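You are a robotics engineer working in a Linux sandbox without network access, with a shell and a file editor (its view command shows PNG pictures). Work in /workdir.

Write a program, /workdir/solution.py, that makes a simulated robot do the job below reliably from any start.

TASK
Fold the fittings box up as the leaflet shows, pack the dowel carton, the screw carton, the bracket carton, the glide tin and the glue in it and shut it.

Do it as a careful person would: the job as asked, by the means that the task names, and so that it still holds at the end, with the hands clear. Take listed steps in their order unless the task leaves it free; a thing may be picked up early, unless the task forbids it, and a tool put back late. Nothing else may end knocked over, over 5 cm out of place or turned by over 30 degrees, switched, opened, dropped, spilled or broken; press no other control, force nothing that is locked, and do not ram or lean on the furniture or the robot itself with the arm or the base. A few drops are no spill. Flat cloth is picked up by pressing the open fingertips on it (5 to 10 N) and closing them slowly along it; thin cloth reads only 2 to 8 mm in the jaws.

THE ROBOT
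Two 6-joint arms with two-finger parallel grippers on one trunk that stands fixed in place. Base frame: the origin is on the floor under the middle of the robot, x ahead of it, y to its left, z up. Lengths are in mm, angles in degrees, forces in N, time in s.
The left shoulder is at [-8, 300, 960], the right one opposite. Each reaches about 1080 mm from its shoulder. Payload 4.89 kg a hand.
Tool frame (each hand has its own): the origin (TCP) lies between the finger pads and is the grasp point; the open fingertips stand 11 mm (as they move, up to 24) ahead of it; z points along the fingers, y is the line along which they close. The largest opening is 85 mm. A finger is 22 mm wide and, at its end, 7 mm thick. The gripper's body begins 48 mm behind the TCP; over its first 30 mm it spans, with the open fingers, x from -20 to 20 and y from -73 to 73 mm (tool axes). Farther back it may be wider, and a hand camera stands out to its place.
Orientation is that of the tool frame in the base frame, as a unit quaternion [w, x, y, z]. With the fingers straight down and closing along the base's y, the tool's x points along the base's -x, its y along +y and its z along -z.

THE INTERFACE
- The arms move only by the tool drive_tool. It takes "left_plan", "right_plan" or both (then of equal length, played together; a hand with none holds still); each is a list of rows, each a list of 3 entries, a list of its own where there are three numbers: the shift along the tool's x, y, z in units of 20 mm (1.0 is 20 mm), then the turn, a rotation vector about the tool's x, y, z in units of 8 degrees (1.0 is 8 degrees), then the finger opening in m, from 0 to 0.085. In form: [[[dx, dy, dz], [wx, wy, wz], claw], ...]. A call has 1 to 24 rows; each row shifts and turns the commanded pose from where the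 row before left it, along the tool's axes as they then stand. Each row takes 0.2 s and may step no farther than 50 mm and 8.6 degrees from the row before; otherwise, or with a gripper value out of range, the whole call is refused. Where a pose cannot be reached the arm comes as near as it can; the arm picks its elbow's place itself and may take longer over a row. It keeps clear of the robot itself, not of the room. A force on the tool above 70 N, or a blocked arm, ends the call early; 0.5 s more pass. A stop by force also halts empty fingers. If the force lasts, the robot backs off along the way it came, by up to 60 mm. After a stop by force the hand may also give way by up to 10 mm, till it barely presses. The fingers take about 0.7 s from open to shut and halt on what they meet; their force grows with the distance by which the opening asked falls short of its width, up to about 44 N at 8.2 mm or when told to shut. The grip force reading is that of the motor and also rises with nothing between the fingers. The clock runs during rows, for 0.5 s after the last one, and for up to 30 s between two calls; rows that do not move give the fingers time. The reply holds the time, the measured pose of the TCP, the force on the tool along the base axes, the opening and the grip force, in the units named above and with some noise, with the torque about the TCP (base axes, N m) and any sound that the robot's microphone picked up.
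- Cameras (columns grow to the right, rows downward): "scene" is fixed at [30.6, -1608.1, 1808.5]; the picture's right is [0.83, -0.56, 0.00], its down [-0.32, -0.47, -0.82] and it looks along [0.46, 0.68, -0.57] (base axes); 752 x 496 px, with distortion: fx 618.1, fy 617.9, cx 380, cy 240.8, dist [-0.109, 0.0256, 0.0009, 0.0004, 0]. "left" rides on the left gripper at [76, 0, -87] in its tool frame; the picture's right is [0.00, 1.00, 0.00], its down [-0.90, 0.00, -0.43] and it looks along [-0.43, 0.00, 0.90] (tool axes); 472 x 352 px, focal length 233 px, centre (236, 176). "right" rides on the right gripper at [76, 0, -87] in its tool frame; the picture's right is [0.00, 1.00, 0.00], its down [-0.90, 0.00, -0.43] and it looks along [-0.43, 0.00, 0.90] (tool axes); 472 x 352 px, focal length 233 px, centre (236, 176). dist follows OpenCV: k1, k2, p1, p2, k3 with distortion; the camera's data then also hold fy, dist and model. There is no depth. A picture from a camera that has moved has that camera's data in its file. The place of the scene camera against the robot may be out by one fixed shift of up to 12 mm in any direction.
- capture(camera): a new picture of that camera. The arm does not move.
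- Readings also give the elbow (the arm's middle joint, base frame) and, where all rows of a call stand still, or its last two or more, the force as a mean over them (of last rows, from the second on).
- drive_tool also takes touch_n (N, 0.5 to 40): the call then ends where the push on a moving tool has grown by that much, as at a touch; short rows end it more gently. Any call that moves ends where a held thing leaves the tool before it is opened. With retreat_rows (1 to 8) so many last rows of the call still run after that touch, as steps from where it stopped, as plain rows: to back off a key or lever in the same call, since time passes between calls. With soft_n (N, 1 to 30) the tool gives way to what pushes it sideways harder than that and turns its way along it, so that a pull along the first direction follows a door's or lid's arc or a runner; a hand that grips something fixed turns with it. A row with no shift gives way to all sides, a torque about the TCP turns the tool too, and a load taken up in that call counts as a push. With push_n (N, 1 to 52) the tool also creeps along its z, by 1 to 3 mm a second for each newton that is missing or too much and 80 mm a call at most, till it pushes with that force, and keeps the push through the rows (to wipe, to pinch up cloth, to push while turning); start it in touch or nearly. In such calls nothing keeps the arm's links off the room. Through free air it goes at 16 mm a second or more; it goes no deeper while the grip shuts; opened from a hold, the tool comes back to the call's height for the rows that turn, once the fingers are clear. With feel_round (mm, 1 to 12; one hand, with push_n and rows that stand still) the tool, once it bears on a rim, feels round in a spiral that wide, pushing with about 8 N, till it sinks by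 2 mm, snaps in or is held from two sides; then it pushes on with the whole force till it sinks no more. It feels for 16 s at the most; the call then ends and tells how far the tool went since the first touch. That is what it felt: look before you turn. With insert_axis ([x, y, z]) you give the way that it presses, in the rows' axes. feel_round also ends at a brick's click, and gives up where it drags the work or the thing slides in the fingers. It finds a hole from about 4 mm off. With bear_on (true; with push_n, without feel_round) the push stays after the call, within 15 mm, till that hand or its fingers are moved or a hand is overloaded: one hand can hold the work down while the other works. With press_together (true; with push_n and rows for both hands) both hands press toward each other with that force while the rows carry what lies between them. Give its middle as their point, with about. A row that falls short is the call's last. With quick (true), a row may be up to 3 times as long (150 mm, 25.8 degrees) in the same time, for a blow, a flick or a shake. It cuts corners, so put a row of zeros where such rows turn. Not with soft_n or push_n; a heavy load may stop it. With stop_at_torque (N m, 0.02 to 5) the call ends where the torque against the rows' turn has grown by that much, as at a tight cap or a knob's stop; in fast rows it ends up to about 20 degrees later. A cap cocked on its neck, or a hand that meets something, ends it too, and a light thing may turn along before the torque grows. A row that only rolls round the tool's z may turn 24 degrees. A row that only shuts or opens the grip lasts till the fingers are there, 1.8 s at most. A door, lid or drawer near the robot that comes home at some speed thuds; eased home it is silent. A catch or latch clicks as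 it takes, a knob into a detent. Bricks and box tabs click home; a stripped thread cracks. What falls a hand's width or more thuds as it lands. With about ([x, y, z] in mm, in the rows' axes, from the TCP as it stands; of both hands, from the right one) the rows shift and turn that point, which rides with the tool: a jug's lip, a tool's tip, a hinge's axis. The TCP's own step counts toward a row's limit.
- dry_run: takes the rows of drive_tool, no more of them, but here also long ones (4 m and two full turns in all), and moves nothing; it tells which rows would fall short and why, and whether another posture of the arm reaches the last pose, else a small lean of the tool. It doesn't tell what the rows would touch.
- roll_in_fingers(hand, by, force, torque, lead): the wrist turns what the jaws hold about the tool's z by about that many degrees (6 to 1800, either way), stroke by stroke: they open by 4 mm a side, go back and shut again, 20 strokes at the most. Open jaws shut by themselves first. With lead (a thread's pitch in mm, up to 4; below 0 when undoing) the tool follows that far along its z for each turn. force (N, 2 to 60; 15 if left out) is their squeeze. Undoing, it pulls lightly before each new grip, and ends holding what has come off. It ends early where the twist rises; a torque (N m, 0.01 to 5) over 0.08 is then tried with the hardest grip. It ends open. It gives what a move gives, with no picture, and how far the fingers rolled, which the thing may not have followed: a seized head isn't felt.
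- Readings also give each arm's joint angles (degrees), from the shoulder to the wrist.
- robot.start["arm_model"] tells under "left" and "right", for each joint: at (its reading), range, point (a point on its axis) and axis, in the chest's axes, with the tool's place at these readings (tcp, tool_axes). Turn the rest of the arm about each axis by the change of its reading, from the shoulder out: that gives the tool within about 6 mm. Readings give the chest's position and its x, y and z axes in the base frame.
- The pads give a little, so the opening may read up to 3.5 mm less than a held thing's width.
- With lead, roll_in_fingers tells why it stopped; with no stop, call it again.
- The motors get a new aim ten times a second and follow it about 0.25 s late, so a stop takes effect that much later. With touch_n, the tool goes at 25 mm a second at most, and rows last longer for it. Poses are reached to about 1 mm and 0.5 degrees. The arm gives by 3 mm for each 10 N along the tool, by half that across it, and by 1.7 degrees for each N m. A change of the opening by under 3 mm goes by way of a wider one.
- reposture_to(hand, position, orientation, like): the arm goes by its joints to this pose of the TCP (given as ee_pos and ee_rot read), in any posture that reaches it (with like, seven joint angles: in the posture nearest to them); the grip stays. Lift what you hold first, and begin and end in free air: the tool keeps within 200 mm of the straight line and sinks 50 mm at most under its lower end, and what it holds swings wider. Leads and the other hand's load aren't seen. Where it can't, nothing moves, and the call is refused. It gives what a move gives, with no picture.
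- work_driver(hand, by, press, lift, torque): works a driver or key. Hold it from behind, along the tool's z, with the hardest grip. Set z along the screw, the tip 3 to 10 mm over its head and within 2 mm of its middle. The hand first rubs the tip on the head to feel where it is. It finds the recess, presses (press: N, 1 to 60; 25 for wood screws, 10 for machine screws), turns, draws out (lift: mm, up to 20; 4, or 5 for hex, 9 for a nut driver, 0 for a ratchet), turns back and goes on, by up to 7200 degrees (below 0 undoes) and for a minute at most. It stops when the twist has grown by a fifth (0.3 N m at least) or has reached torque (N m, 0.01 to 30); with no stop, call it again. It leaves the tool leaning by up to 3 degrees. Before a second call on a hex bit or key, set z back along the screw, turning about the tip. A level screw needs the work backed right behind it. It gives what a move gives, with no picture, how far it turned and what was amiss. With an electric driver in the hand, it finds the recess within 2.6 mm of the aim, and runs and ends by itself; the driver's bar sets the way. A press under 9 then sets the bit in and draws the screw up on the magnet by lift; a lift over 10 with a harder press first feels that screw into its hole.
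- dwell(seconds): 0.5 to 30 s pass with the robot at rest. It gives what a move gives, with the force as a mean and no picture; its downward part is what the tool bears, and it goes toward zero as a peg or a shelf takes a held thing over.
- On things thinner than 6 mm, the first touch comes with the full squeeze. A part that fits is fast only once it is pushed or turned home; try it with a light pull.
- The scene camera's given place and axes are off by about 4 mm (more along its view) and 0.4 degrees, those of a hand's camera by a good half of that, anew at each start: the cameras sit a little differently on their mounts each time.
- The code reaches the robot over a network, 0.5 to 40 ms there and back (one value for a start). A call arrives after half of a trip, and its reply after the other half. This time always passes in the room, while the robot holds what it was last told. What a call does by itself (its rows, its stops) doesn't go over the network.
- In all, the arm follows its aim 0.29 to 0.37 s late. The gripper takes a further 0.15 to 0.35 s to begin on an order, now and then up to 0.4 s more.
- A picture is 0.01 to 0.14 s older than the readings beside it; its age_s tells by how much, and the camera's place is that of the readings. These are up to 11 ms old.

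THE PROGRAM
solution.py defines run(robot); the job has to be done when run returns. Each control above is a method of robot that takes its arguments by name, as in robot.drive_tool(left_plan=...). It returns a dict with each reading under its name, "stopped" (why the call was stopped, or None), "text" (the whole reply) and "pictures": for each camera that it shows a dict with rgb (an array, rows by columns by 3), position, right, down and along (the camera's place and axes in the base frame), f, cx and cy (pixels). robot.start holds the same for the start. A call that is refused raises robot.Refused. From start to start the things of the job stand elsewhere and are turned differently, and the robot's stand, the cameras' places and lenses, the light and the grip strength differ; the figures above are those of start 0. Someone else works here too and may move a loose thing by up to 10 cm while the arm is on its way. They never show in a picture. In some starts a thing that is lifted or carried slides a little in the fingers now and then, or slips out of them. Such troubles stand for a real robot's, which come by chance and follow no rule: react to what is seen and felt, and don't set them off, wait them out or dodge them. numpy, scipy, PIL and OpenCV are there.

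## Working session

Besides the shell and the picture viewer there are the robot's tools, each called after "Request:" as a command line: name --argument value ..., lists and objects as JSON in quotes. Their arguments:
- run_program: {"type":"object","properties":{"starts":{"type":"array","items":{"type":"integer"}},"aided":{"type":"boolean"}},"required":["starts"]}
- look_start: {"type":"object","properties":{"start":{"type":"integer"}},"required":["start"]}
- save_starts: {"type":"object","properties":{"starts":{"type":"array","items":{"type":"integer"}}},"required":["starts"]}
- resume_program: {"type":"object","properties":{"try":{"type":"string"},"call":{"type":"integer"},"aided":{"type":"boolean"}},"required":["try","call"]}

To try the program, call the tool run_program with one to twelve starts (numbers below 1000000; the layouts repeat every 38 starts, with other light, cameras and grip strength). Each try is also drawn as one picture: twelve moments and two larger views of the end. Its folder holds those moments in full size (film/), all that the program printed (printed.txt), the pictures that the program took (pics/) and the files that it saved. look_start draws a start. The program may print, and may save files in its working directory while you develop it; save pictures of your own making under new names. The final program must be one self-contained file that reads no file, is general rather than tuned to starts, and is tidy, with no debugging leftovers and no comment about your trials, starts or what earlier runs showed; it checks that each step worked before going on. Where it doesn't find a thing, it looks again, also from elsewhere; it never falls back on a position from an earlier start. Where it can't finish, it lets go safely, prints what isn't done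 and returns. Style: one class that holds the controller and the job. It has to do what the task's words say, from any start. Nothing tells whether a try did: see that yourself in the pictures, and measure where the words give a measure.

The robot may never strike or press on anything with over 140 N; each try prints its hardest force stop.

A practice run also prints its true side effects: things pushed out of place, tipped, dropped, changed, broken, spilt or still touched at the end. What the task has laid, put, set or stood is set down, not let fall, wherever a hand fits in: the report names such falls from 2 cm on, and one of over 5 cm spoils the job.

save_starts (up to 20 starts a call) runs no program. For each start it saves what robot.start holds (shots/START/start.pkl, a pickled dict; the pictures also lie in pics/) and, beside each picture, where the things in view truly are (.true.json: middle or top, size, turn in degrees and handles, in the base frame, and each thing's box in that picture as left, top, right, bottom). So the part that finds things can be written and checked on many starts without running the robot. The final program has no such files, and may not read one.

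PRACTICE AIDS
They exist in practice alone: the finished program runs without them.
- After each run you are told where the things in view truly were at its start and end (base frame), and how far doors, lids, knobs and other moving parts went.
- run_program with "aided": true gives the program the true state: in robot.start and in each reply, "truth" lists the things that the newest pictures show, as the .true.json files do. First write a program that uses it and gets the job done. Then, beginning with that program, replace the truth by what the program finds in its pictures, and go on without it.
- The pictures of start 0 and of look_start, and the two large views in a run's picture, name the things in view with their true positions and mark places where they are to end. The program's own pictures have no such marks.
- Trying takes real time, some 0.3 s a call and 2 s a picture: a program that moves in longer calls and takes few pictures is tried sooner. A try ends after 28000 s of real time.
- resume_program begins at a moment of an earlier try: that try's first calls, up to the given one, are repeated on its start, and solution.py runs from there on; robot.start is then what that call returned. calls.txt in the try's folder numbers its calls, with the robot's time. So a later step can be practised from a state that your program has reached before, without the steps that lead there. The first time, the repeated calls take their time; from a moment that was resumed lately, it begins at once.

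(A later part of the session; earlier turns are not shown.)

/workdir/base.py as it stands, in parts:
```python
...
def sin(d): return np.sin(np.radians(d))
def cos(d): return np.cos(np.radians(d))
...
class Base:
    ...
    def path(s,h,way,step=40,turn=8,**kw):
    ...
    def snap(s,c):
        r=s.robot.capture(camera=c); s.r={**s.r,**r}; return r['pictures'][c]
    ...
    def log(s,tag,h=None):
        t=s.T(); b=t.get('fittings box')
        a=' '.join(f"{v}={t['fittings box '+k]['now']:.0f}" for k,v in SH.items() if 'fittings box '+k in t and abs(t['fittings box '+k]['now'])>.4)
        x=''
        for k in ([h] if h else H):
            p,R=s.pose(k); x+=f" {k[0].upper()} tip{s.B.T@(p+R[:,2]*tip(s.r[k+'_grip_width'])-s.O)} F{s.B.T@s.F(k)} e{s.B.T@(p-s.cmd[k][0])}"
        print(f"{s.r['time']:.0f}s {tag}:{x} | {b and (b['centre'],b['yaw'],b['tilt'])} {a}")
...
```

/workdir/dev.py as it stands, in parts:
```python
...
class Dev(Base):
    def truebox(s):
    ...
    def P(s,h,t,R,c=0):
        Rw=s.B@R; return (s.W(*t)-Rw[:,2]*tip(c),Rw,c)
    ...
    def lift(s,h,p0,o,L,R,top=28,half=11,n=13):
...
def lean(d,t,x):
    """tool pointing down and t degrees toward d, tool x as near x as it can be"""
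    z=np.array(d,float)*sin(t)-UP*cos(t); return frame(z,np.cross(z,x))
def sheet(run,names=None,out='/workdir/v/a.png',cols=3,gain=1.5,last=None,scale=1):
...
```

```bash
cd /workdir; ls; ls runs; cat base.py; cat dev.py; cat solution.py
```

```text
__pycache__
base.py
dev.py
geo.py
kin.py
pics
runs
shots
solution.py
start0
v
003_start0
004_start10
005_start10
006_start10
007_start10
008_start10
009_start10
010_start10
011_start10
012_start10
013_start10
014_start10
import numpy as np, cv2
from scipy.spatial.transform import Rotation as Rot
np.set_printoptions(precision=1,suppress=True,linewidth=200)
def unit(v):
    v=np.asarray(v,float); return v/np.linalg.norm(v)
def frame(z,y):
    z=unit(z); y=np.asarray(y,float); y=unit(y-z*(y@z)); return np.column_stack([np.cross(y,z),y,z])
def rot(axis,deg): return Rot.from_rotvec(unit(axis)*np.radians(deg)).as_matrix()
def sin(d): return np.sin(np.radians(d))
def cos(d): return np.cos(np.radians(d))
def tip(w): return 11+np.sqrt(57.5**2-(w/2-5.7)**2)-44
H=('left','right')
SH={'right side':'Rs','left side':'Ls','right front ear':'Rfe','left front ear':'Lfe','right back ear':'Rbe','left back ear':'Lbe','front wall':'fw','wall top':'wt','inner wall':'iw','back wall':'bw','lid':'lid','lid flap':'flap','right lid wing':'Rw','left lid wing':'Lw'}
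class Base:
    def __init__(s,robot):
        s.robot=robot; s.r=robot.start
        s.cmd={h:s.pose(h) for h in H}
        s.claw={h:min(85,s.r[h+'_grip_width']) for h in H}
    def pose(s,h):
        q=s.r[h+'_ee_rot']
        return np.array(s.r[h+'_ee_pos'],float),Rot.from_quat([q[1],q[2],q[3],q[0]]).as_matrix()
    def F(s,h): return np.array(s.r[h+'_wrist_force'])
    def rows(s,h,way,step=40,turn=8):
        p,R=s.cmd[h]; out=[]; s.trace=[]
        for w in way:
            p1=np.asarray(w[0],float); R1=w[1] if len(w)>1 and w[1] is not None else R
            if len(w)>2 and w[2] is not None: s.claw[h]=w[2]
            rv=Rot.from_matrix(R.T@R1).as_rotvec()
            n=int(max(1,np.ceil(np.linalg.norm(p1-p)/step),np.ceil(np.degrees(np.linalg.norm(rv))/turn)))
            d=(p1-p)/n
            for i in range(n):
                out.append([(R.T@d/20).tolist(),(np.degrees(rv)/n/8).tolist(),s.claw[h]/1000])
                R=R@Rot.from_rotvec(rv/n).as_matrix(); s.trace.append((p+d*(i+1),R,s.claw[h]))
            p=p1
        s.cmd[h]=(p,R)
        return out
    def path(s,h,way,step=40,turn=8,**kw):
        rows=s.rows(h,way,step,turn); end=s.cmd[h]
        for i in range(0,len(rows),24):
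            s.r=s.robot.drive_tool(**{h+'_plan':rows[i:i+24]},**kw)
            if s.r['stopped']:
                if 'as much as was asked' not in s.r['stopped']: print('STOP',s.r['stopped'][:75])
                s.cmd[h]=s.pose(h)
                if 'held thing left' in s.r['stopped'] and not getattr(s,'carry',False):
                    k=int(s.r['stopped'].split('row ')[1].split()[0])+i-1
                    return s.path(h,s.trace[k:],step,turn,**kw)
                break
        return s.r
    def go(s,h,p,R=None,c=None,**kw): return s.path(h,[(p,R,c)],**kw)
    def by(s,h,d,**kw): return s.go(h,s.cmd[h][0]+d,**kw)
    def snap(s,c):
        r=s.robot.capture(camera=c); s.r={**s.r,**r}; return r['pictures'][c]
    def look(s,h,eye,target,right):
        a=unit(np.array(target,float)-eye); y=np.array(right,float); y=unit(y-a*(a@y)); d=np.cross(a,y)
        C=np.column_stack([y,d,a]); T=np.column_stack([[0,1,0],[-.903,0,-.4296],[-.4296,0,.903]])
        R=Rot.from_matrix(C@T.T).as_matrix()
        s.go(h,np.array(eye)-R@[76,0,-87],R)
        return s.snap(h)
    def T(s): return {t['name']:t for t in s.r.get('truth',[])}
    def truebox(s):
        b=s.T()['fittings box']; s.O=np.array([*b['centre'][:2],740.]); s.B=rot([0,0,1],b['yaw'])
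    def W(s,*p): return s.O+s.B@np.array(p,float)
    def D(s,*d): return s.B@np.array(d,float)
    def log(s,tag,h=None):
        t=s.T(); b=t.get('fittings box')
        a=' '.join(f"{v}={t['fittings box '+k]['now']:.0f}" for k,v in SH.items() if 'fittings box '+k in t and abs(t['fittings box '+k]['now'])>.4)
        x=''
        for k in ([h] if h else H):
            p,R=s.pose(k); x+=f" {k[0].upper()} tip{s.B.T@(p+R[:,2]*tip(s.r[k+'_grip_width'])-s.O)} F{s.B.T@s.F(k)} e{s.B.T@(p-s.cmd[k][0])}"
        print(f"{s.r['time']:.0f}s {tag}:{x} | {b and (b['centre'],b['yaw'],b['tilt'])} {a}")
    def fine(s,h,p,R=None,c=None,tol=.4,**kw):
        R=s.cmd[h][1] if R is None else R
        s.go(h,p,R,c,**kw)
        for i in range(3):
            if s.r['stopped'] or np.linalg.norm(s.pose(h)[0]-p)<tol: break
            s.cmd[h]=s.pose(h); s.go(h,p,R)
    def feel(s,h,way,**kw):
        return s.path(h,list(way)+[(way[-1][0],)]*3,**kw)
    def hold(s,h,p,R,n=45):
        p=p-R[:,2]*24
        s.go(h,p+[0,0,100],R,0); s.fine(h,p+[0,0,12]); s.go(h,p+[0,0,-5],touch_n=4)
        s.path(h,[(s.cmd[h][0],)]*4,push_n=n,bear_on=True,insert_axis=(R.T@[0,0,-1]).tolist())
from base import *
# name: parent, pivot(x,y), axis, centre
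PAN={'Rs':(None,(101.5,0),(0,-1),(126.7,0)),'Ls':(None,(-101.5,0),(0,1),(-126.7,0)),
 'Rfe':('Rs',(127.2,-88.1),(-1,0),None),'Lfe':('Ls',(-127.2,-88.1),(-1,0),None),'Rbe':('Rs',(127.2,88.2),(1,0),None),'Lbe':('Ls',(-127.2,88.2),(1,0),None),
 'fw':(None,(0,-91.5),(-1,0),None),'wt':('fw',(0,-141.5),(-1,0),None),'iw':('wt',(0,-148.3),(-1,0),None),
 'bw':(None,(0,91.5),(1,0),None),'lid':('bw',(0,141.5),(1,0),None),'flap':('lid',(0,314.5),(1,0),None),
 'Rw':('lid',(97.2,228),(0,-1),None),'Lw':('lid',(-97.2,228),(0,1),None)}
def panel(n,ang):
    if n is None: return np.eye(3),np.zeros(3)
    par,pv,ax,_=PAN[n]; R,t=panel(par,ang); pv=np.array([*pv,1.5]); Ri=rot([*ax,0],ang.get(n,0))
    return R@Ri,t+R@(pv-Ri@pv)
ITEMS=['dowel carton','screw carton','bracket carton','glide tin','glue']
BASE={'left':np.array([60,420.]),'right':np.array([60,-420.])}
UP=np.array([0,0,1.])
class Dev(Base):
    def truebox(s):
        t=s.T(); ang={v:t['fittings box '+k]['now'] for k,v in SH.items() if 'fittings box '+k in t}
        A=[[0,0]];Bw=[t['fittings box']['centre'][:2]]
        for k,v in SH.items():
            if v in ang:
                par=PAN[v][0]; ok=True
                while par: ok&=(par in ang or getattr(s,'flat',False)); par=PAN[par][0]
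                if not ok: continue
                R,tt=panel(PAN[v][0],ang); A.append((R@[*PAN[v][1],1.5]+tt)[:2]); Bw.append(t['fittings box '+k]['pivot'][:2])
        A=np.array(A)@[1,1j]; Bw=np.array(Bw)@[1,1j]
        yaw=np.angle(((Bw-Bw.mean())*np.conj(A-A.mean())).sum()) if len(A)>3 else np.radians(t['fittings box']['yaw'])
        o=Bw.mean()-A.mean()*np.exp(1j*yaw)
        s.O=np.array([o.real,o.imag,740.]); s.B=rot([0,0,1],np.degrees(yaw)); s.yaw=np.degrees(yaw)%360
        print('box',s.O,round(s.yaw,2),len(A))
    def grasp_frame(s,h,p,dirs):
        u=p[:2]-BASE[h]; d=np.linalg.norm(u); u=np.r_[u/d,0]
        a=max([np.array([cos(y+k),sin(y+k),0]) for y in dirs for k in (0,180)],key=lambda a:a@u)
        t=np.clip((d-880)/3.6/max(a@u,.5),0,45)
        return frame(a*sin(t)-UP*cos(t),np.cross(UP,a)),np.degrees(np.arctan2(a[1],a[0])),t
    def move_item(s,it,to,yaw=None,z=0):
        h='right'; p=np.array(it['centre'],float); n=it['name']
        dirs=[it['yaw']]+([it['yaw']+90] if 'carton' in n else [it['yaw']+k for k in range(20,180,20)] if 'tin' in n else [])
        R,a,t=s.grasp_frame(h,p,dirs)
        w=it['size'][1] if abs(cos(a-it['yaw']))>.7 else it['size'][0]
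        if n=='glue': p=p-12*np.array([cos(it['yaw']),sin(it['yaw']),0])*0
        g=np.array([p[0],p[1],740+4+11*sin(t)])-R[:,2]*tip(w)+UP*0+np.r_[R[:2,2],0]*10
        s.path(h,[(np.r_[s.cmd[h][0][:2],850],),(g+UP*60,R,min(85,w+24)),(g,)],step=45)
        s.go(h,g,c=0); print(n,w,s.r['right_grip_width'],round(t))
        u=np.array(to)-BASE[h]; a2=np.degrees(np.arctan2(u[1],u[0])) if yaw is None else yaw
        Q=rot(UP,a2-a); g2=np.r_[to,p[2]+z]+Q@(g-p)
        s.path(h,[(g+UP*(40+z),)],step=20); s.r=s.robot.dwell(seconds=2); print(' weight',s.F(h))
        s.path(h,[(g2+UP*40,Q@R),(g2+UP*10,),(g2+UP*4,),(g2+UP*1,)],step=45)
        s.path(h,[(g2+UP*1,None,min(85,w+20)),(g2+UP*60,)],step=30)
    # box-frame helpers
    def P(s,h,t,R,c=0):
        Rw=s.B@R; return (s.W(*t)-Rw[:,2]*tip(c),Rw,c)
    def tipb(s,h):
        p,R=s.pose(h); return s.B.T@(p+R[:,2]*tip(s.r[h+'_grip_width'])-s.O)
    def Fb(s,h): return s.B.T@s.F(h)
    def run(s,h,pts,R,c=0,**kw): return s.path(h,[s.P(h,t,R,c) for t in pts],**kw)
    def rise(s,h,z=110):
        p=s.cmd[h][0].copy(); p[2]=max(p[2],764+z); s.go(h,p); s.cmd[h]=s.pose(h)
    def holdb(s,h,x,y,R,n=45):
        low=11*abs(R[2,0])+7.5*abs(R[2,1])
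        s.rise(h); s.run(h,[(x,y,110)],R); s.fine(h,*s.P(h,(x,y,9+low),R)); s.by(h,-UP*12,touch_n=3); s.press(h,n)
    def press(s,h,n):
        s.path(h,[(s.cmd[h][0],)]*5,push_n=n,bear_on=True,insert_axis=(s.cmd[h][1].T@-UP).tolist())
        s.cmd[h]=s.pose(h)
    def lift(s,h,p0,o,L,R,top=28,half=11,n=13):
        p0=np.array(p0,float); o=np.array(o,float)
        s.fine(h,*s.P(h,p0+o*(L+half+5)+UP*5,R)); s.by(h,-UP*9,touch_n=2); s.by(h,UP*.2)
        s.by(h,s.B@-o*12,touch_n=5); s.log('edge',h)
        t=s.tipb(h); L1=(t-p0)@o-half; z=t[2]; more=0
        for k in range(4):
            f=s.Fb(h)@o
            if f>n-3: break
            d=min(2.5,(n-f)/5); more+=d; s.by(h,s.B@-o*d)
        s.log(f'pressed {more:.1f}',h)
        s.run(h,[p0+o*(half+(L1-more)*cos(a))+UP*(z+(L1-more)*sin(a)) for a in np.arange(0,top+1,4)],R,step=5); s.log('lifted',h)
        s.run(h,[p0+o*(L1+half+6)+UP*(L*sin(top)*.6),p0+o*(L1+half+6)+UP*2],R,step=10)
        return L1
    def sweep(s,h,p0,o,L,R,a0,a1,half=11):
        p0=np.array(p0,float); o=np.array(o,float); pts=[]
        for a in np.r_[np.arange(a0,a1,7),a1]:
            if a<=90: r=L*cos(a)+1.5*sin(a)-1; z=max(1.5,L*sin(a)-9)
            else: r=(L-9)*cos(a)+1.5*sin(a); z=1.5+(L-9)*sin(a)-1.5*cos(a)
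            pts.append(p0+o*(r+half)+UP*z)
        s.run(h,pts+[pts[-1]]*2,R,step=9); s.log(f'swept {a1}',h)
        return pts
    def ear(s,h,sx,sy,R,side=68,a1=155,r=38):
        u=np.array([cos(side)*sx,0,sin(side)]); n=np.array([-sin(side)*sx,0,cos(side)]); e=np.array([0,sy,0.])
        pv=np.array([101.5*sx,88.2*sy,1.5])+u*26; pts=[]
        for a in np.r_[np.arange(-20,a1,12),a1]:
            d=e*cos(a)+n*sin(a); m=e*sin(a)-n*cos(a); mh=unit(m*[1,1,0])
            q=pv+d*r+mh*(1.5+11*abs(mh@R[:,0])+7.5*abs(mh@R[:,1])); q[2]=20+max(0,d[2]*r); pts.append(q)
        s.run(h,[np.r_[pts[0][:2],75],pts[0]],R)
        s.run(h,pts+[pts[-1]]*2,R,step=10); s.log(f'ear {sx} {sy}',h)
        back=pts[::-1][1:7]
        s.run(h,back+[np.r_[back[-1][:2],75]],R,step=15); s.log('off',h)
def lean(d,t,x):
    """tool pointing down and t degrees toward d, tool x as near x as it can be"""
    z=np.array(d,float)*sin(t)-UP*cos(t); return frame(z,np.cross(z,x))
def sheet(run,names=None,out='/workdir/v/a.png',cols=3,gain=1.5,last=None,scale=1):
    import glob
    f=sorted(glob.glob(f'/workdir/runs/{run}*/pics/*.png'))
    f=[x for x in f if names is None or any(n in x.split('/')[-1] for n in names)]
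    if last: f=f[-last:]
    im=[]
    for x in f:
        a=cv2.resize(cv2.imread(x),(int(472*scale),int(352*scale))); a=np.clip(a*gain,0,255).astype(np.uint8); cv2.putText(a,x.split('/')[-1][:-4],(5,15),0,.5,(0,255,255)); im.append(a)
    im+=[im[0]*0]*(-len(im)%cols)
    cv2.imwrite(out,np.vstack([np.hstack(im[i:i+cols]) for i in range(0,len(im),cols)]))
import sys,os
sys.path.insert(0,'/workdir')
from dev import *
def run(robot):
    b=Dev(robot); W=b.W; D=b.D; b.claw={'left':0,'right':0}
    b.snap('right'); b.truebox()
    b.rise('left',130); h='left'
    V=lean([-.8,.6,0],14,[1,0,0])
    b.run(h,[(-60,-200,130)],V); b.log('away')
    b.holdb('right',0,50,lean([0,-1,0],15,[0,1,0]),15); b.snap('right'); b.snap('left'); b.truebox(); b.log('hold')
    b.ear(h,-1,-1,V,side=72); b.snap(h)
    V=lean([-.8,.6,0],0,[1,0,0])
    b.ear(h,1,-1,V); b.snap(h)
    V=lean([0,1,0],0,[0,-1,0])
    b.run(h,[(0,-215,75)],V); b.snap(h); b.press('right',45); b.log('hold')
    b.lift(h,(0,-145,0),(0,-1,0),52,V,top=44); b.log('down',h)
    b.sweep(h,(0,-145,0),(0,-1,0),52,V,12,90); b.snap('right')
    b.run(h,[(0,-158,20),(0,-158,1)],V); b.log('low',h); b.snap('right')
    b.by(h,D(0,10,0),touch_n=8); b.log('apex',h); b.snap('right')
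```

```bash
cd /workdir; cat geo.py kin.py; tail -50 runs/014_start10/calls.txt; cat shots/10/pics/000_scene.true.json | head -c 5000
```

```text
import numpy as np, cv2, pickle, json
from scipy.spatial.transform import Rotation as Rot
def load(i): return pickle.load(open(f'/workdir/shots/{i}/start.pkl','rb'))
def truth(i):
    al={}
    for c in ['scene','left','right']:
        for x in json.load(open(f'/workdir/shots/{i}/pics/000_{c}.true.json'))['things']: al[x['name']]=x
    return al
def cam(path):
    d=json.load(open(path+'.json')); d={k:(np.array(v) if isinstance(v,list) else v) for k,v in d.items()}
    d['rgb']=cv2.imread(path+'.png')[:,:,::-1].copy(); return d
def project(p,P):
    P=np.asarray(P,float); d=P-p['position']
    z=d@p['along']; x=d@p['right']/z; y=d@p['down']/z
    if 'dist' in p:
        k1,k2,p1,p2,k3=p['dist']; r=x*x+y*y; g=1+k1*r+k2*r*r+k3*r**3
        x,y=x*g+2*p1*x*y+p2*(r+2*x*x), y*g+p1*(r+2*y*y)+2*p2*x*y
    return np.stack([p['cx']+p['f']*x,p['cy']+p.get('fy',p['f'])*y],-1)
def ray(p,uv):
    uv=np.asarray(uv,float).reshape(-1,1,2)
    K=np.array([[p['f'],0,p['cx']],[0,p.get('fy',p['f']),p['cy']],[0,0,1]])
    n=cv2.undistortPoints(uv,K,np.array(p.get('dist',np.zeros(5)),float)).reshape(-1,2)
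    return n[:,:1]*p['right']+n[:,1:]*p['down']+p['along']
def onz(p,uv,z):
    r=ray(p,uv); return p['position']+r*((z-p['position'][2])/r[:,2:])
def warp(p,o,ex,ey,w,h):
    u,v=np.meshgrid(np.arange(w),np.arange(h))
    P=np.asarray(o)+u[...,None]*np.asarray(ex)+v[...,None]*np.asarray(ey)
    m=project(p,P).astype(np.float32)
    return cv2.remap(p['rgb'],m[...,0],m[...,1],cv2.INTER_CUBIC)
import numpy as np
from scipy.spatial.transform import Rotation as Rot
from base import frame,rot,unit
from geo import load
M=load(0)['arm_model']
IDX=[0,1,3,4,5,6]
def rod(a,t):
    K=np.array([[0,-a[2],a[1]],[a[2],0,-a[0]],[-a[1],a[0],0]]); return np.eye(3)+np.sin(t)*K+(1-np.cos(t))*K@K
def fk(h,q):
    m=M[h]; R=np.eye(3); t=np.array([0,0,960.]); pts=[];ax=[]
    for j,i in enumerate(IDX):
        p=np.array(m['point'][i]); a=np.array(m['axis'][i]); a=a/np.linalg.norm(a)
        pts.append(R@p+t); ax.append(R@a)
        Ri=rod(a,np.radians(q[j]-m['at'][i])); t=t+R@(p-Ri@p); R=R@Ri
    return R@np.array(m['tcp'])+t,R@np.array(m['tool_axes']).T,np.array(pts),np.array(ax)
def ik(h,p,R,q=None):
    m=M[h]; lim=np.array(m['range'])[IDX]
    q=np.array(m['at'])[IDX] if q is None else np.array(q,float)
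    for it in range(100):
        p0,R0,pts,ax=fk(h,q)
        e=np.r_[p-p0,200*Rot.from_matrix(R@R0.T).as_rotvec()]
        if np.linalg.norm(e)<.05: break
        J=np.vstack([np.cross(ax,p0-pts).T,200*ax.T])
        d=np.degrees(J.T@np.linalg.solve(J@J.T+25*np.eye(6),e)); d*=min(1,15/np.abs(d).max())
        q=np.clip(q+d,lim[:,0],lim[:,1])
    return q,np.linalg.norm(e)
if __name__=='__main__':
    for h,b in (('left',(60,420)),('right',(60,-420))):
        print(h,np.round(fk(h,[0,90,2,90,90,0])[2]).tolist())
        for tilt in (0,10,20,30,40,50):
            for r in range(850,1100,5):
                a=np.radians(-40 if h=='left' else 20); u=np.array([np.cos(a),np.sin(a),0]); v=np.array([-u[1],u[0],0])
                q,e=ik(h,np.r_[b,765]+r*u,frame(u*np.sin(np.radians(tilt))-[0,0,np.cos(np.radians(tilt))],v))
                if e>.5 or q[2]<15: break
            print(tilt,r,q.round())
127 248.9 s drive_tool
128 251.4 s drive_tool
129 251.4 s capture
130 253.6 s drive_tool
131 258.0 s drive_tool
132 260.4 s drive_tool
133 260.4 s capture
134 261.9 s drive_tool
135 261.9 s capture
136 261.9 s capture
137 263.3 s drive_tool
138 266.4 s drive_tool
139 268.1 s drive_tool
140 271.1 s drive_tool
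141 272.3 s drive_tool
142 273.1 s drive_tool
143 273.9 s drive_tool
144 274.7 s drive_tool
145 275.9 s drive_tool
146 277.4 s drive_tool
147 277.5 s capture
148 277.5 s capture
149 279.3 s drive_tool
150 283.7 s drive_tool
151 286.1 s drive_tool
152 286.1 s capture
153 288.3 s drive_tool
154 292.7 s drive_tool
155 295.1 s drive_tool
156 295.1 s capture
157 298.1 s drive_tool
158 298.1 s capture
159 299.7 s drive_tool
160 301.6 s drive_tool
161 302.4 s drive_tool
162 303.2 s drive_tool
163 304.0 s drive_tool
164 305.1 s drive_tool
165 305.9 s drive_tool
166 307.1 s drive_tool
167 307.9 s drive_tool
168 308.8 s drive_tool
169 311.8 s drive_tool
170 313.4 s drive_tool
171 317.0 s drive_tool
172 317.0 s capture
173 318.0 s drive_tool
174 318.0 s capture
175 319.0 s drive_tool
176 319.0 s capture
{"time_s": 0.0, "things": [{"name": "fittings box", "centre": [769.0, -367.0, 741.0], "size": [203.0, 183.0, 3.0], "yaw": 175.0, "tilt": 0, "foot_top_z": [740.0, 743.0], "box": [322, 177, 451, 281]}, {"name": "dowel carton", "centre": [642.0, -113.0, 753.0], "size": [66.0, 44.0, 26.0], "yaw": 96.0, "tilt": 0, "foot_top_z": [740.0, 766.0], "box": [399, 336, 431, 381]}, {"name": "fittings box inside", "top": [769.0, -368.0, 743.0], "size": [176.0, 146.0], "yaw": 175.0}, {"name": "screw carton", "centre": [662.0, -17.0, 752.0], "size": [58.0, 40.0, 24.0], "yaw": 71.0, "tilt": 0, "foot_top_z": [740.0, 764.0], "box": [367, 386, 407, 431]}, {"name": "bracket carton", "centre": [939.0, -176.0, 754.0], "size": [50.0, 44.0, 28.0], "yaw": 30.0, "tilt": 0, "foot_top_z": [740.0, 768.0], "box": [255, 265, 287, 297]}, {"name": "glide tin", "centre": [781.0, -107.0, 751.0], "size": [43.0, 43.0, 22.0], "yaw": 172.0, "tilt": 0, "foot_top_z": [740.0, 762.0], "box": [325, 325, 350, 352]}, {"name": "glue",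 "centre": [837.0, -16.0, 750.0], "size": [80.0, 34.0, 20.0], "yaw": -42.0, "tilt": 0, "foot_top_z": [740.0, 760.0], "box": [277, 357, 308, 403]}, {"name": "fittings box right side", "centre": [642.0, -356.0, 741.0], "moves": "turns", "axis": [0.09, 1.0, 0.0], "pivot": [668.0, -358.0, 741.0], "now": 0.0, "shut_open": [90.0, 0.0], "box": [420, 208, 473, 289]}, {"name": "fittings box right back ear", "centre": [632.0, -471.0, 741.0], "handles": [[635.0, -493.0, 741.0]], "moves": "turns", "axis": [-1.0, 0.09, 0.0], "pivot": [634.0, -443.0, 741.0], "now": 0.0, "shut_open": [90.0, 0.0], "box": [452, 188, 478, 215]}, {"name": "fittings box right front ear", "centre": [653.0, -238.0, 741.0], "handles": [[659.0, -216.0, 741.0]], "moves": "turns", "axis": [1.0, -0.09, 0.0], "pivot": [650.0, -268.0, 741.0], "now": -0.0, "shut_open": [90.0, 0.0], "box": [410, 280, 444, 314]}, {"name": "fittings box right lid wing", "centre": [632.0, -587.0, 741.0], "handles": [[617.0, -597.0, 741.0]], "moves": "turns", "axis": [0.09, 1.0, 0.0], "pivot": [652.0, -586.0, 741.0], "now": 0.0, "shut_open": [90.0, 0.0], "box": [457, 134, 495, 188]}, {"name": "fittings box back wall", "centre": [758.0, -483.0, 741.0], "moves": "turns", "axis": [-1.0, 0.09, 0.0], "pivot": [761.0, -458.0, 741.0], "now": -0.0, "shut_open": [90.0, 0.0], "box": [360, 159, 458, 207]}, {"name": "fittings box front wall", "centre": [779.0, -250.0, 741.0], "moves": "turns", "axis": [1.0, -0.09, 0.0], "pivot": [777.0, -275.0, 741.0], "now": -0.0, "shut_open": [90.0, 0.0], "box": [311, 244, 419, 304]}, {"name": "fittings box wall top", "centre": [781.0, -222.0, 741.0], "moves": "turns", "axis": [1.0, -0.09, 0.0], "pivot": [781.0, -226.0, 741.0], "now": -0.0, "shut_open": [90.0, 0.0], "box": [311, 267, 408, 306]}, {"name": "fittings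 box inner wall", "centre": [784.0, -194.0, 741.0], "handles": [[785.0, -178.0, 741.0]], "moves": "turns", "axis": [1.0, -0.09, 0.0], "pivot": [782.0, -219.0, 741.0], "now": -0.0, "shut_open": [90.0, 0.0], "box": [301, 269, 407, 328]}, {"name": "fittings box lid", "centre": [749.0, -594.0, 741.0], "moves": "turns", "axis": [-1.0, 0.09, 0.0], "pivot": [756.0, -508.0, 741.0], "now": 0.0, "shut_open": [90.0, 0.0], "box": [371, 107, 481, 189]}]}
```

View /workdir/start0/pics/000_scene.png

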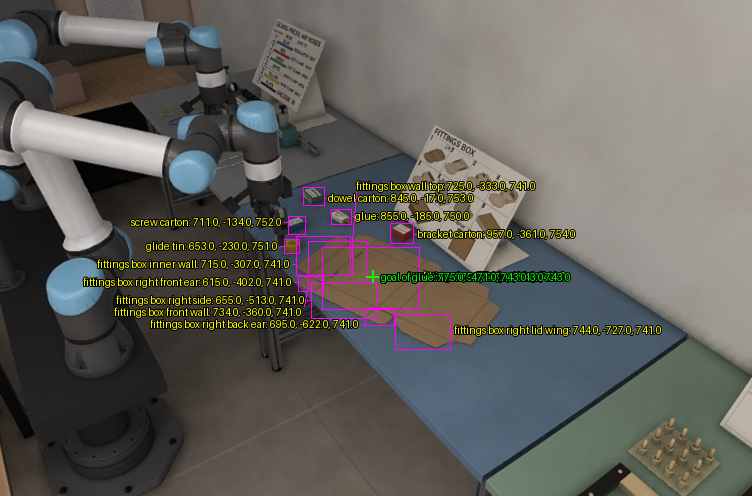

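```bash
cd /workdir; ls runs/014_start10 runs/014_start10/pics runs/014_start10/film; cat runs/014_start10/printed.txt; python -c "
from dev import *
sheet('014',last=9)"; ls v
```

```text
runs/014_start10:
calls.txt
film
film.png
pics
printed.txt
solution.py

runs/014_start10/film:
00_128s.png
01_135s.png
02_151s.png
03_160s.png
04_169s.png
05_217s.png
06_232s.png
07_258s.png
08_262s.png
09_276s.png
10_309s.png
11_319s.png

runs/014_start10/pics:
170_scene.json
170_scene.png
171_right.json
171_right.png
183_right.json
183_right.png
184_left.json
184_left.png
188_left.json
188_left.png
193_left.json
193_left.png
195_left.json
195_left.png
210_right.json
210_right.png
212_right.json
212_right.png
214_right.json
214_right.png
box [ 764.3 -156.4  740. ] 180.96 11
266s away: L tip[ -61.7 -200.1  130.1] F[ 0.2 -0.4  0.5] e[-1.8 -0.1  0.1] R tip[-100.5  196.1  151.2] F[-0.2  0.1 -0.4] e[-1.2 -0.5 -1.4] | ([764.0, -156.0, 742.0], -179.0, 0) Lbe=82
box [ 763.9 -156.2  740. ] 181.14 11
277s hold: L tip[ -62.4 -199.8  130.6] F[-1.2 -1.   0.2] e[-1.4 -0.2  0.6] R tip[-0.6 50.2  4.9] F[ 4.8  0.2 15. ] e[0. 0. 0.] | ([764.0, -156.0, 741.0], -179.0, 0) Rs=68 Ls=72 Rbe=84 Lbe=82
284s ear -1 -1: L tip[-82.4 -60.5  26.2] F[ 1.6 -0.1 -0.3] e[-1.  -0.4  1.2] | ([764.0, -156.0, 741.0], -179.0, 0) Rs=68 Ls=74 Lfe=156 Rbe=84 Lbe=82
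286s off: L tip[ -76.5 -100.7   76.6] F[0.2 0.4 0.7] e[-2.7 -1.6  1.6] | ([764.0, -156.0, 741.0], -179.0, 0) Rs=68 Ls=72 Lfe=81 Rbe=84 Lbe=82
293s ear 1 -1: L tip[ 80.5 -60.8  26.5] F[-0.1 -0.4  0.8] e[-2.7 -0.4  0.5] | ([764.0, -156.0, 741.0], -179.0, 0) Rs=72 Ls=72 Lfe=81 Rbe=84 Lbe=82
295s off: L tip[ 74.4 -99.7  75.3] F[ 0.3 -0.4 -0.8] e[-2.  -0.8  0.3] | ([764.0, -156.0, 741.0], -179.0, 0) Rs=69 Ls=72 Lfe=81 Rbe=84 Lbe=82
300s hold: L tip[  -0.3 -214.9   75.4] F[-0.2  0.4  0.2] e[-0.4  0.1  0.4] R tip[-1.1 50.4  4.7] F[10.8 -0.7 44.4] e[0. 0. 0.] | ([764.0, -156.0, 741.0], -179.0, 0) Rs=69 Ls=72 Lfe=81 Rbe=84 Lbe=82
307s edge: L tip[   0.1 -207.2   -0. ] F[ 0.2 -0.   0.3] e[0. 0. 0.] | ([765.0, -156.0, 741.0], -179.0, 0) Rs=69 Ls=72 Lfe=81 Rbe=84 Lbe=82
309s pressed 3.9: L tip[   0.1 -207.    -0. ] F[ -0.4 -12.1   1.3] e[ 0.  -3.4  0. ] | ([765.0, -156.0, 741.0], -179.0, 0) Rs=69 Ls=72 Lfe=81 Rbe=84 Lbe=82
312s lifted: L tip[  -0.4 -194.4   35. ] F[ -0.3 -11.5   3.4] e[-0.4 -4.1  2.2] | ([766.0, -157.0, 741.0], -179.0, 0) Rs=69 Ls=72 Lfe=81 Rbe=84 Lbe=82 fw=0 wt=24 iw=17
313s down: L tip[  -0.8 -213.4    1.8] F[-0.2  0.2  0.2] e[-0.8 -0.2 -0.2] | ([766.0, -157.0, 741.0], -179.0, 0) Rs=69 Ls=72 Lfe=81 Rbe=84 Lbe=82 wt=7 iw=3
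317s swept 90: L tip[   0.4 -156.6   43.4] F[-0.8 -2.8  1.6] e[ 0.4 -0.1  0.4] | ([766.0, -157.0, 741.0], -179.0, 0) Rs=69 Ls=72 Lfe=81 Rbe=84 Lbe=82 fw=8 wt=65 iw=14
318s low: L tip[   0.3 -156.4   16.6] F[ 4.8 -4.5 28. ] e[ 0.5  1.3 15.6] | ([766.0, -157.0, 741.0], -179.0, 0) Rs=69 Ls=72 Lfe=81 Rbe=84 Lbe=82 wt=72 iw=16
319s apex: L tip[   0.1 -155.2   17. ] F[ 0.7 -2.2  3.8] e[0. 0. 0.] | ([766.0, -157.0, 741.0], -179.0, 0) Rs=69 Ls=72 Lfe=81 Rbe=84 Lbe=82 wt=78 iw=10
a.png
b.png
sc0.png
sc12.png
sc18.png
sc24.png
sc30.png
sc6.png
top.png
```

View /workdir/v/a.png

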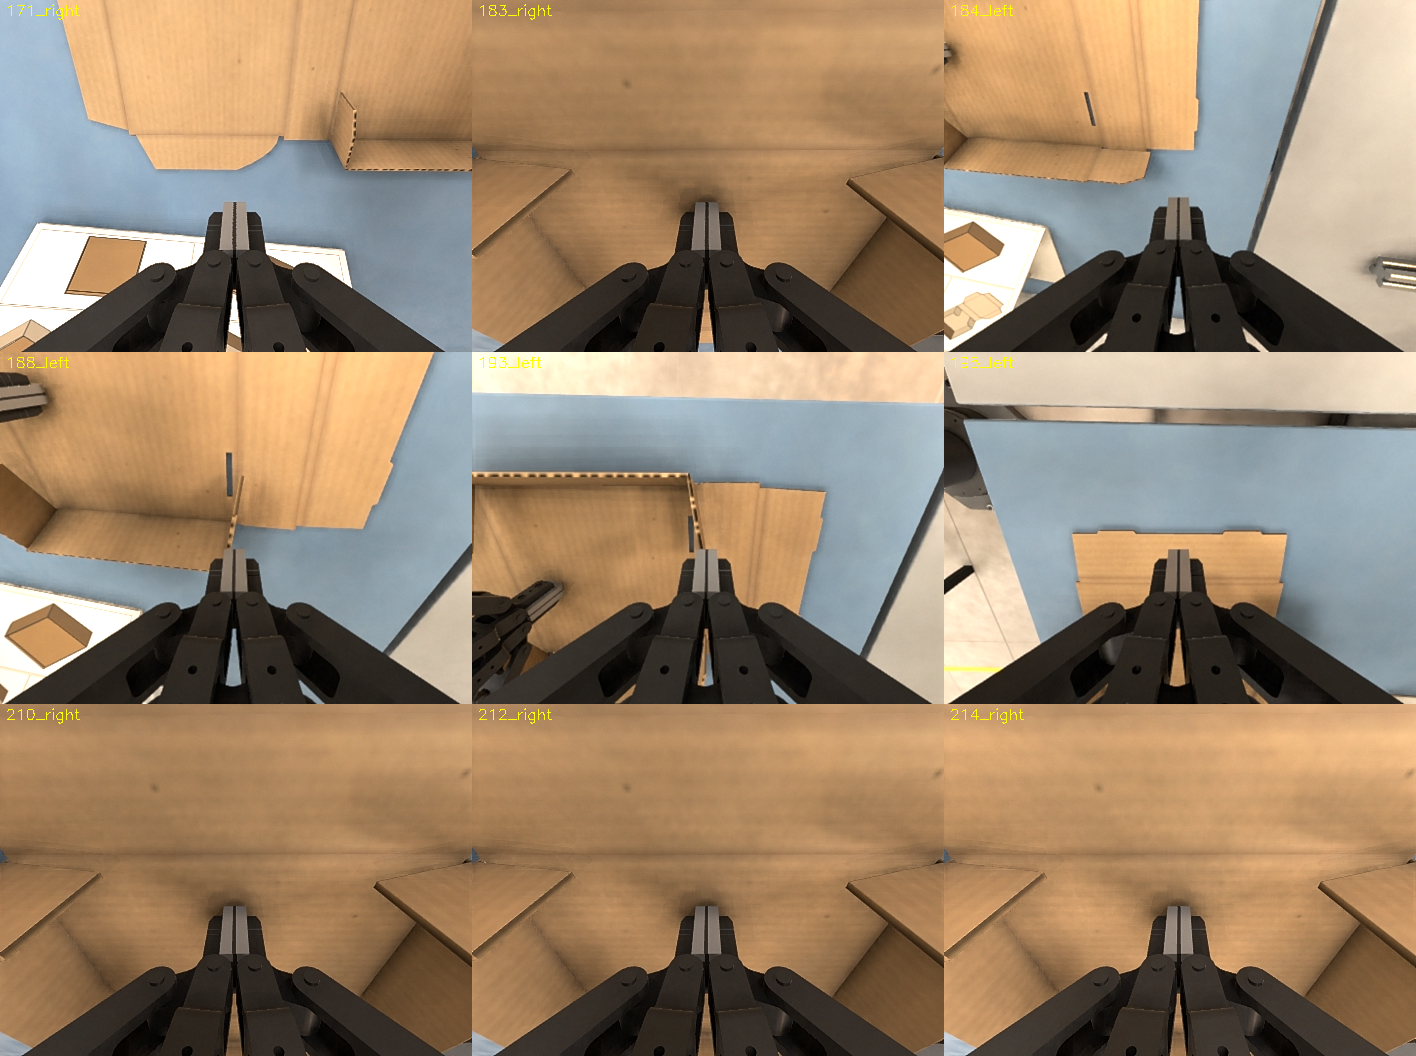

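View /workdir/runs/014_start10/film/11_319s.png

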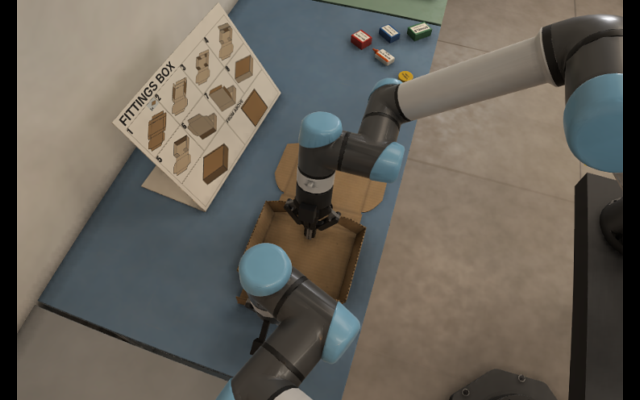

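```bash
cd /workdir; cat > solution.py <<'E'
import sys,os
sys.path.insert(0,'/workdir')
from dev import *
def run(robot):
    b=Dev(robot); W=b.W; D=b.D; b.claw={'left':0,'right':0}
    b.snap('right'); b.snap('left'); b.snap('scene'); b.truebox(); h='left'
    def V(l): return lean([0,1,0],l,[0,-1,0])
    def C(y,z,l,side=1): return b.P(h,(0,y-side*11*cos(l),z-side*11*sin(l)),V(l))
    b.lift(h,(0,-91.5,0),(0,-1,0),105.5,V(0),top=36,n=11); b.log('down',h)
    for w in [[(-197,2,0),(-185,20,0),(-172,38,8),(-160,46,16)],[(-140,46,22)],[(-120,45,25)],[(-105,44,25)],[(-93,44,25)],[(-88,44,25)]]:
        b.path(h,[C(*q) for q in w],step=8); b.log(str(w[-1]),h)
    b.snap('scene')
    for w in [[(-93,56,25),(-90,64,20)],[(-80,66,15)],[(-68,64,10)],[(-55,60,0)],[(-45,52,0)],[(-42,44,-6)]]:
        b.path(h,[C(*q) for q in w],step=6); b.log(str(w[-1]),h)
    b.snap('scene'); b.snap('left')
    for w in [[(-62,36,-12)],[(-62,26,-12)],[(-66,16,-12)],[(-72,10,-12)],[(-78,10,-12)],[(-82,10,-12)],[(-85,10,-12)]]:
        b.path(h,[C(*q,side=-1) for q in w],step=5); b.log(str(w[-1]),h); print('   ',[l for l in b.r['text'].split('\n') if 'ound' in l or 'click' in l])
    b.snap('left')
    b.path(h,[C(-60,12,-12,-1),C(-60,120,-12,-1)]); b.log('off',h); b.snap('left'); b.snap('scene')
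E
```

```text
(no output)
```

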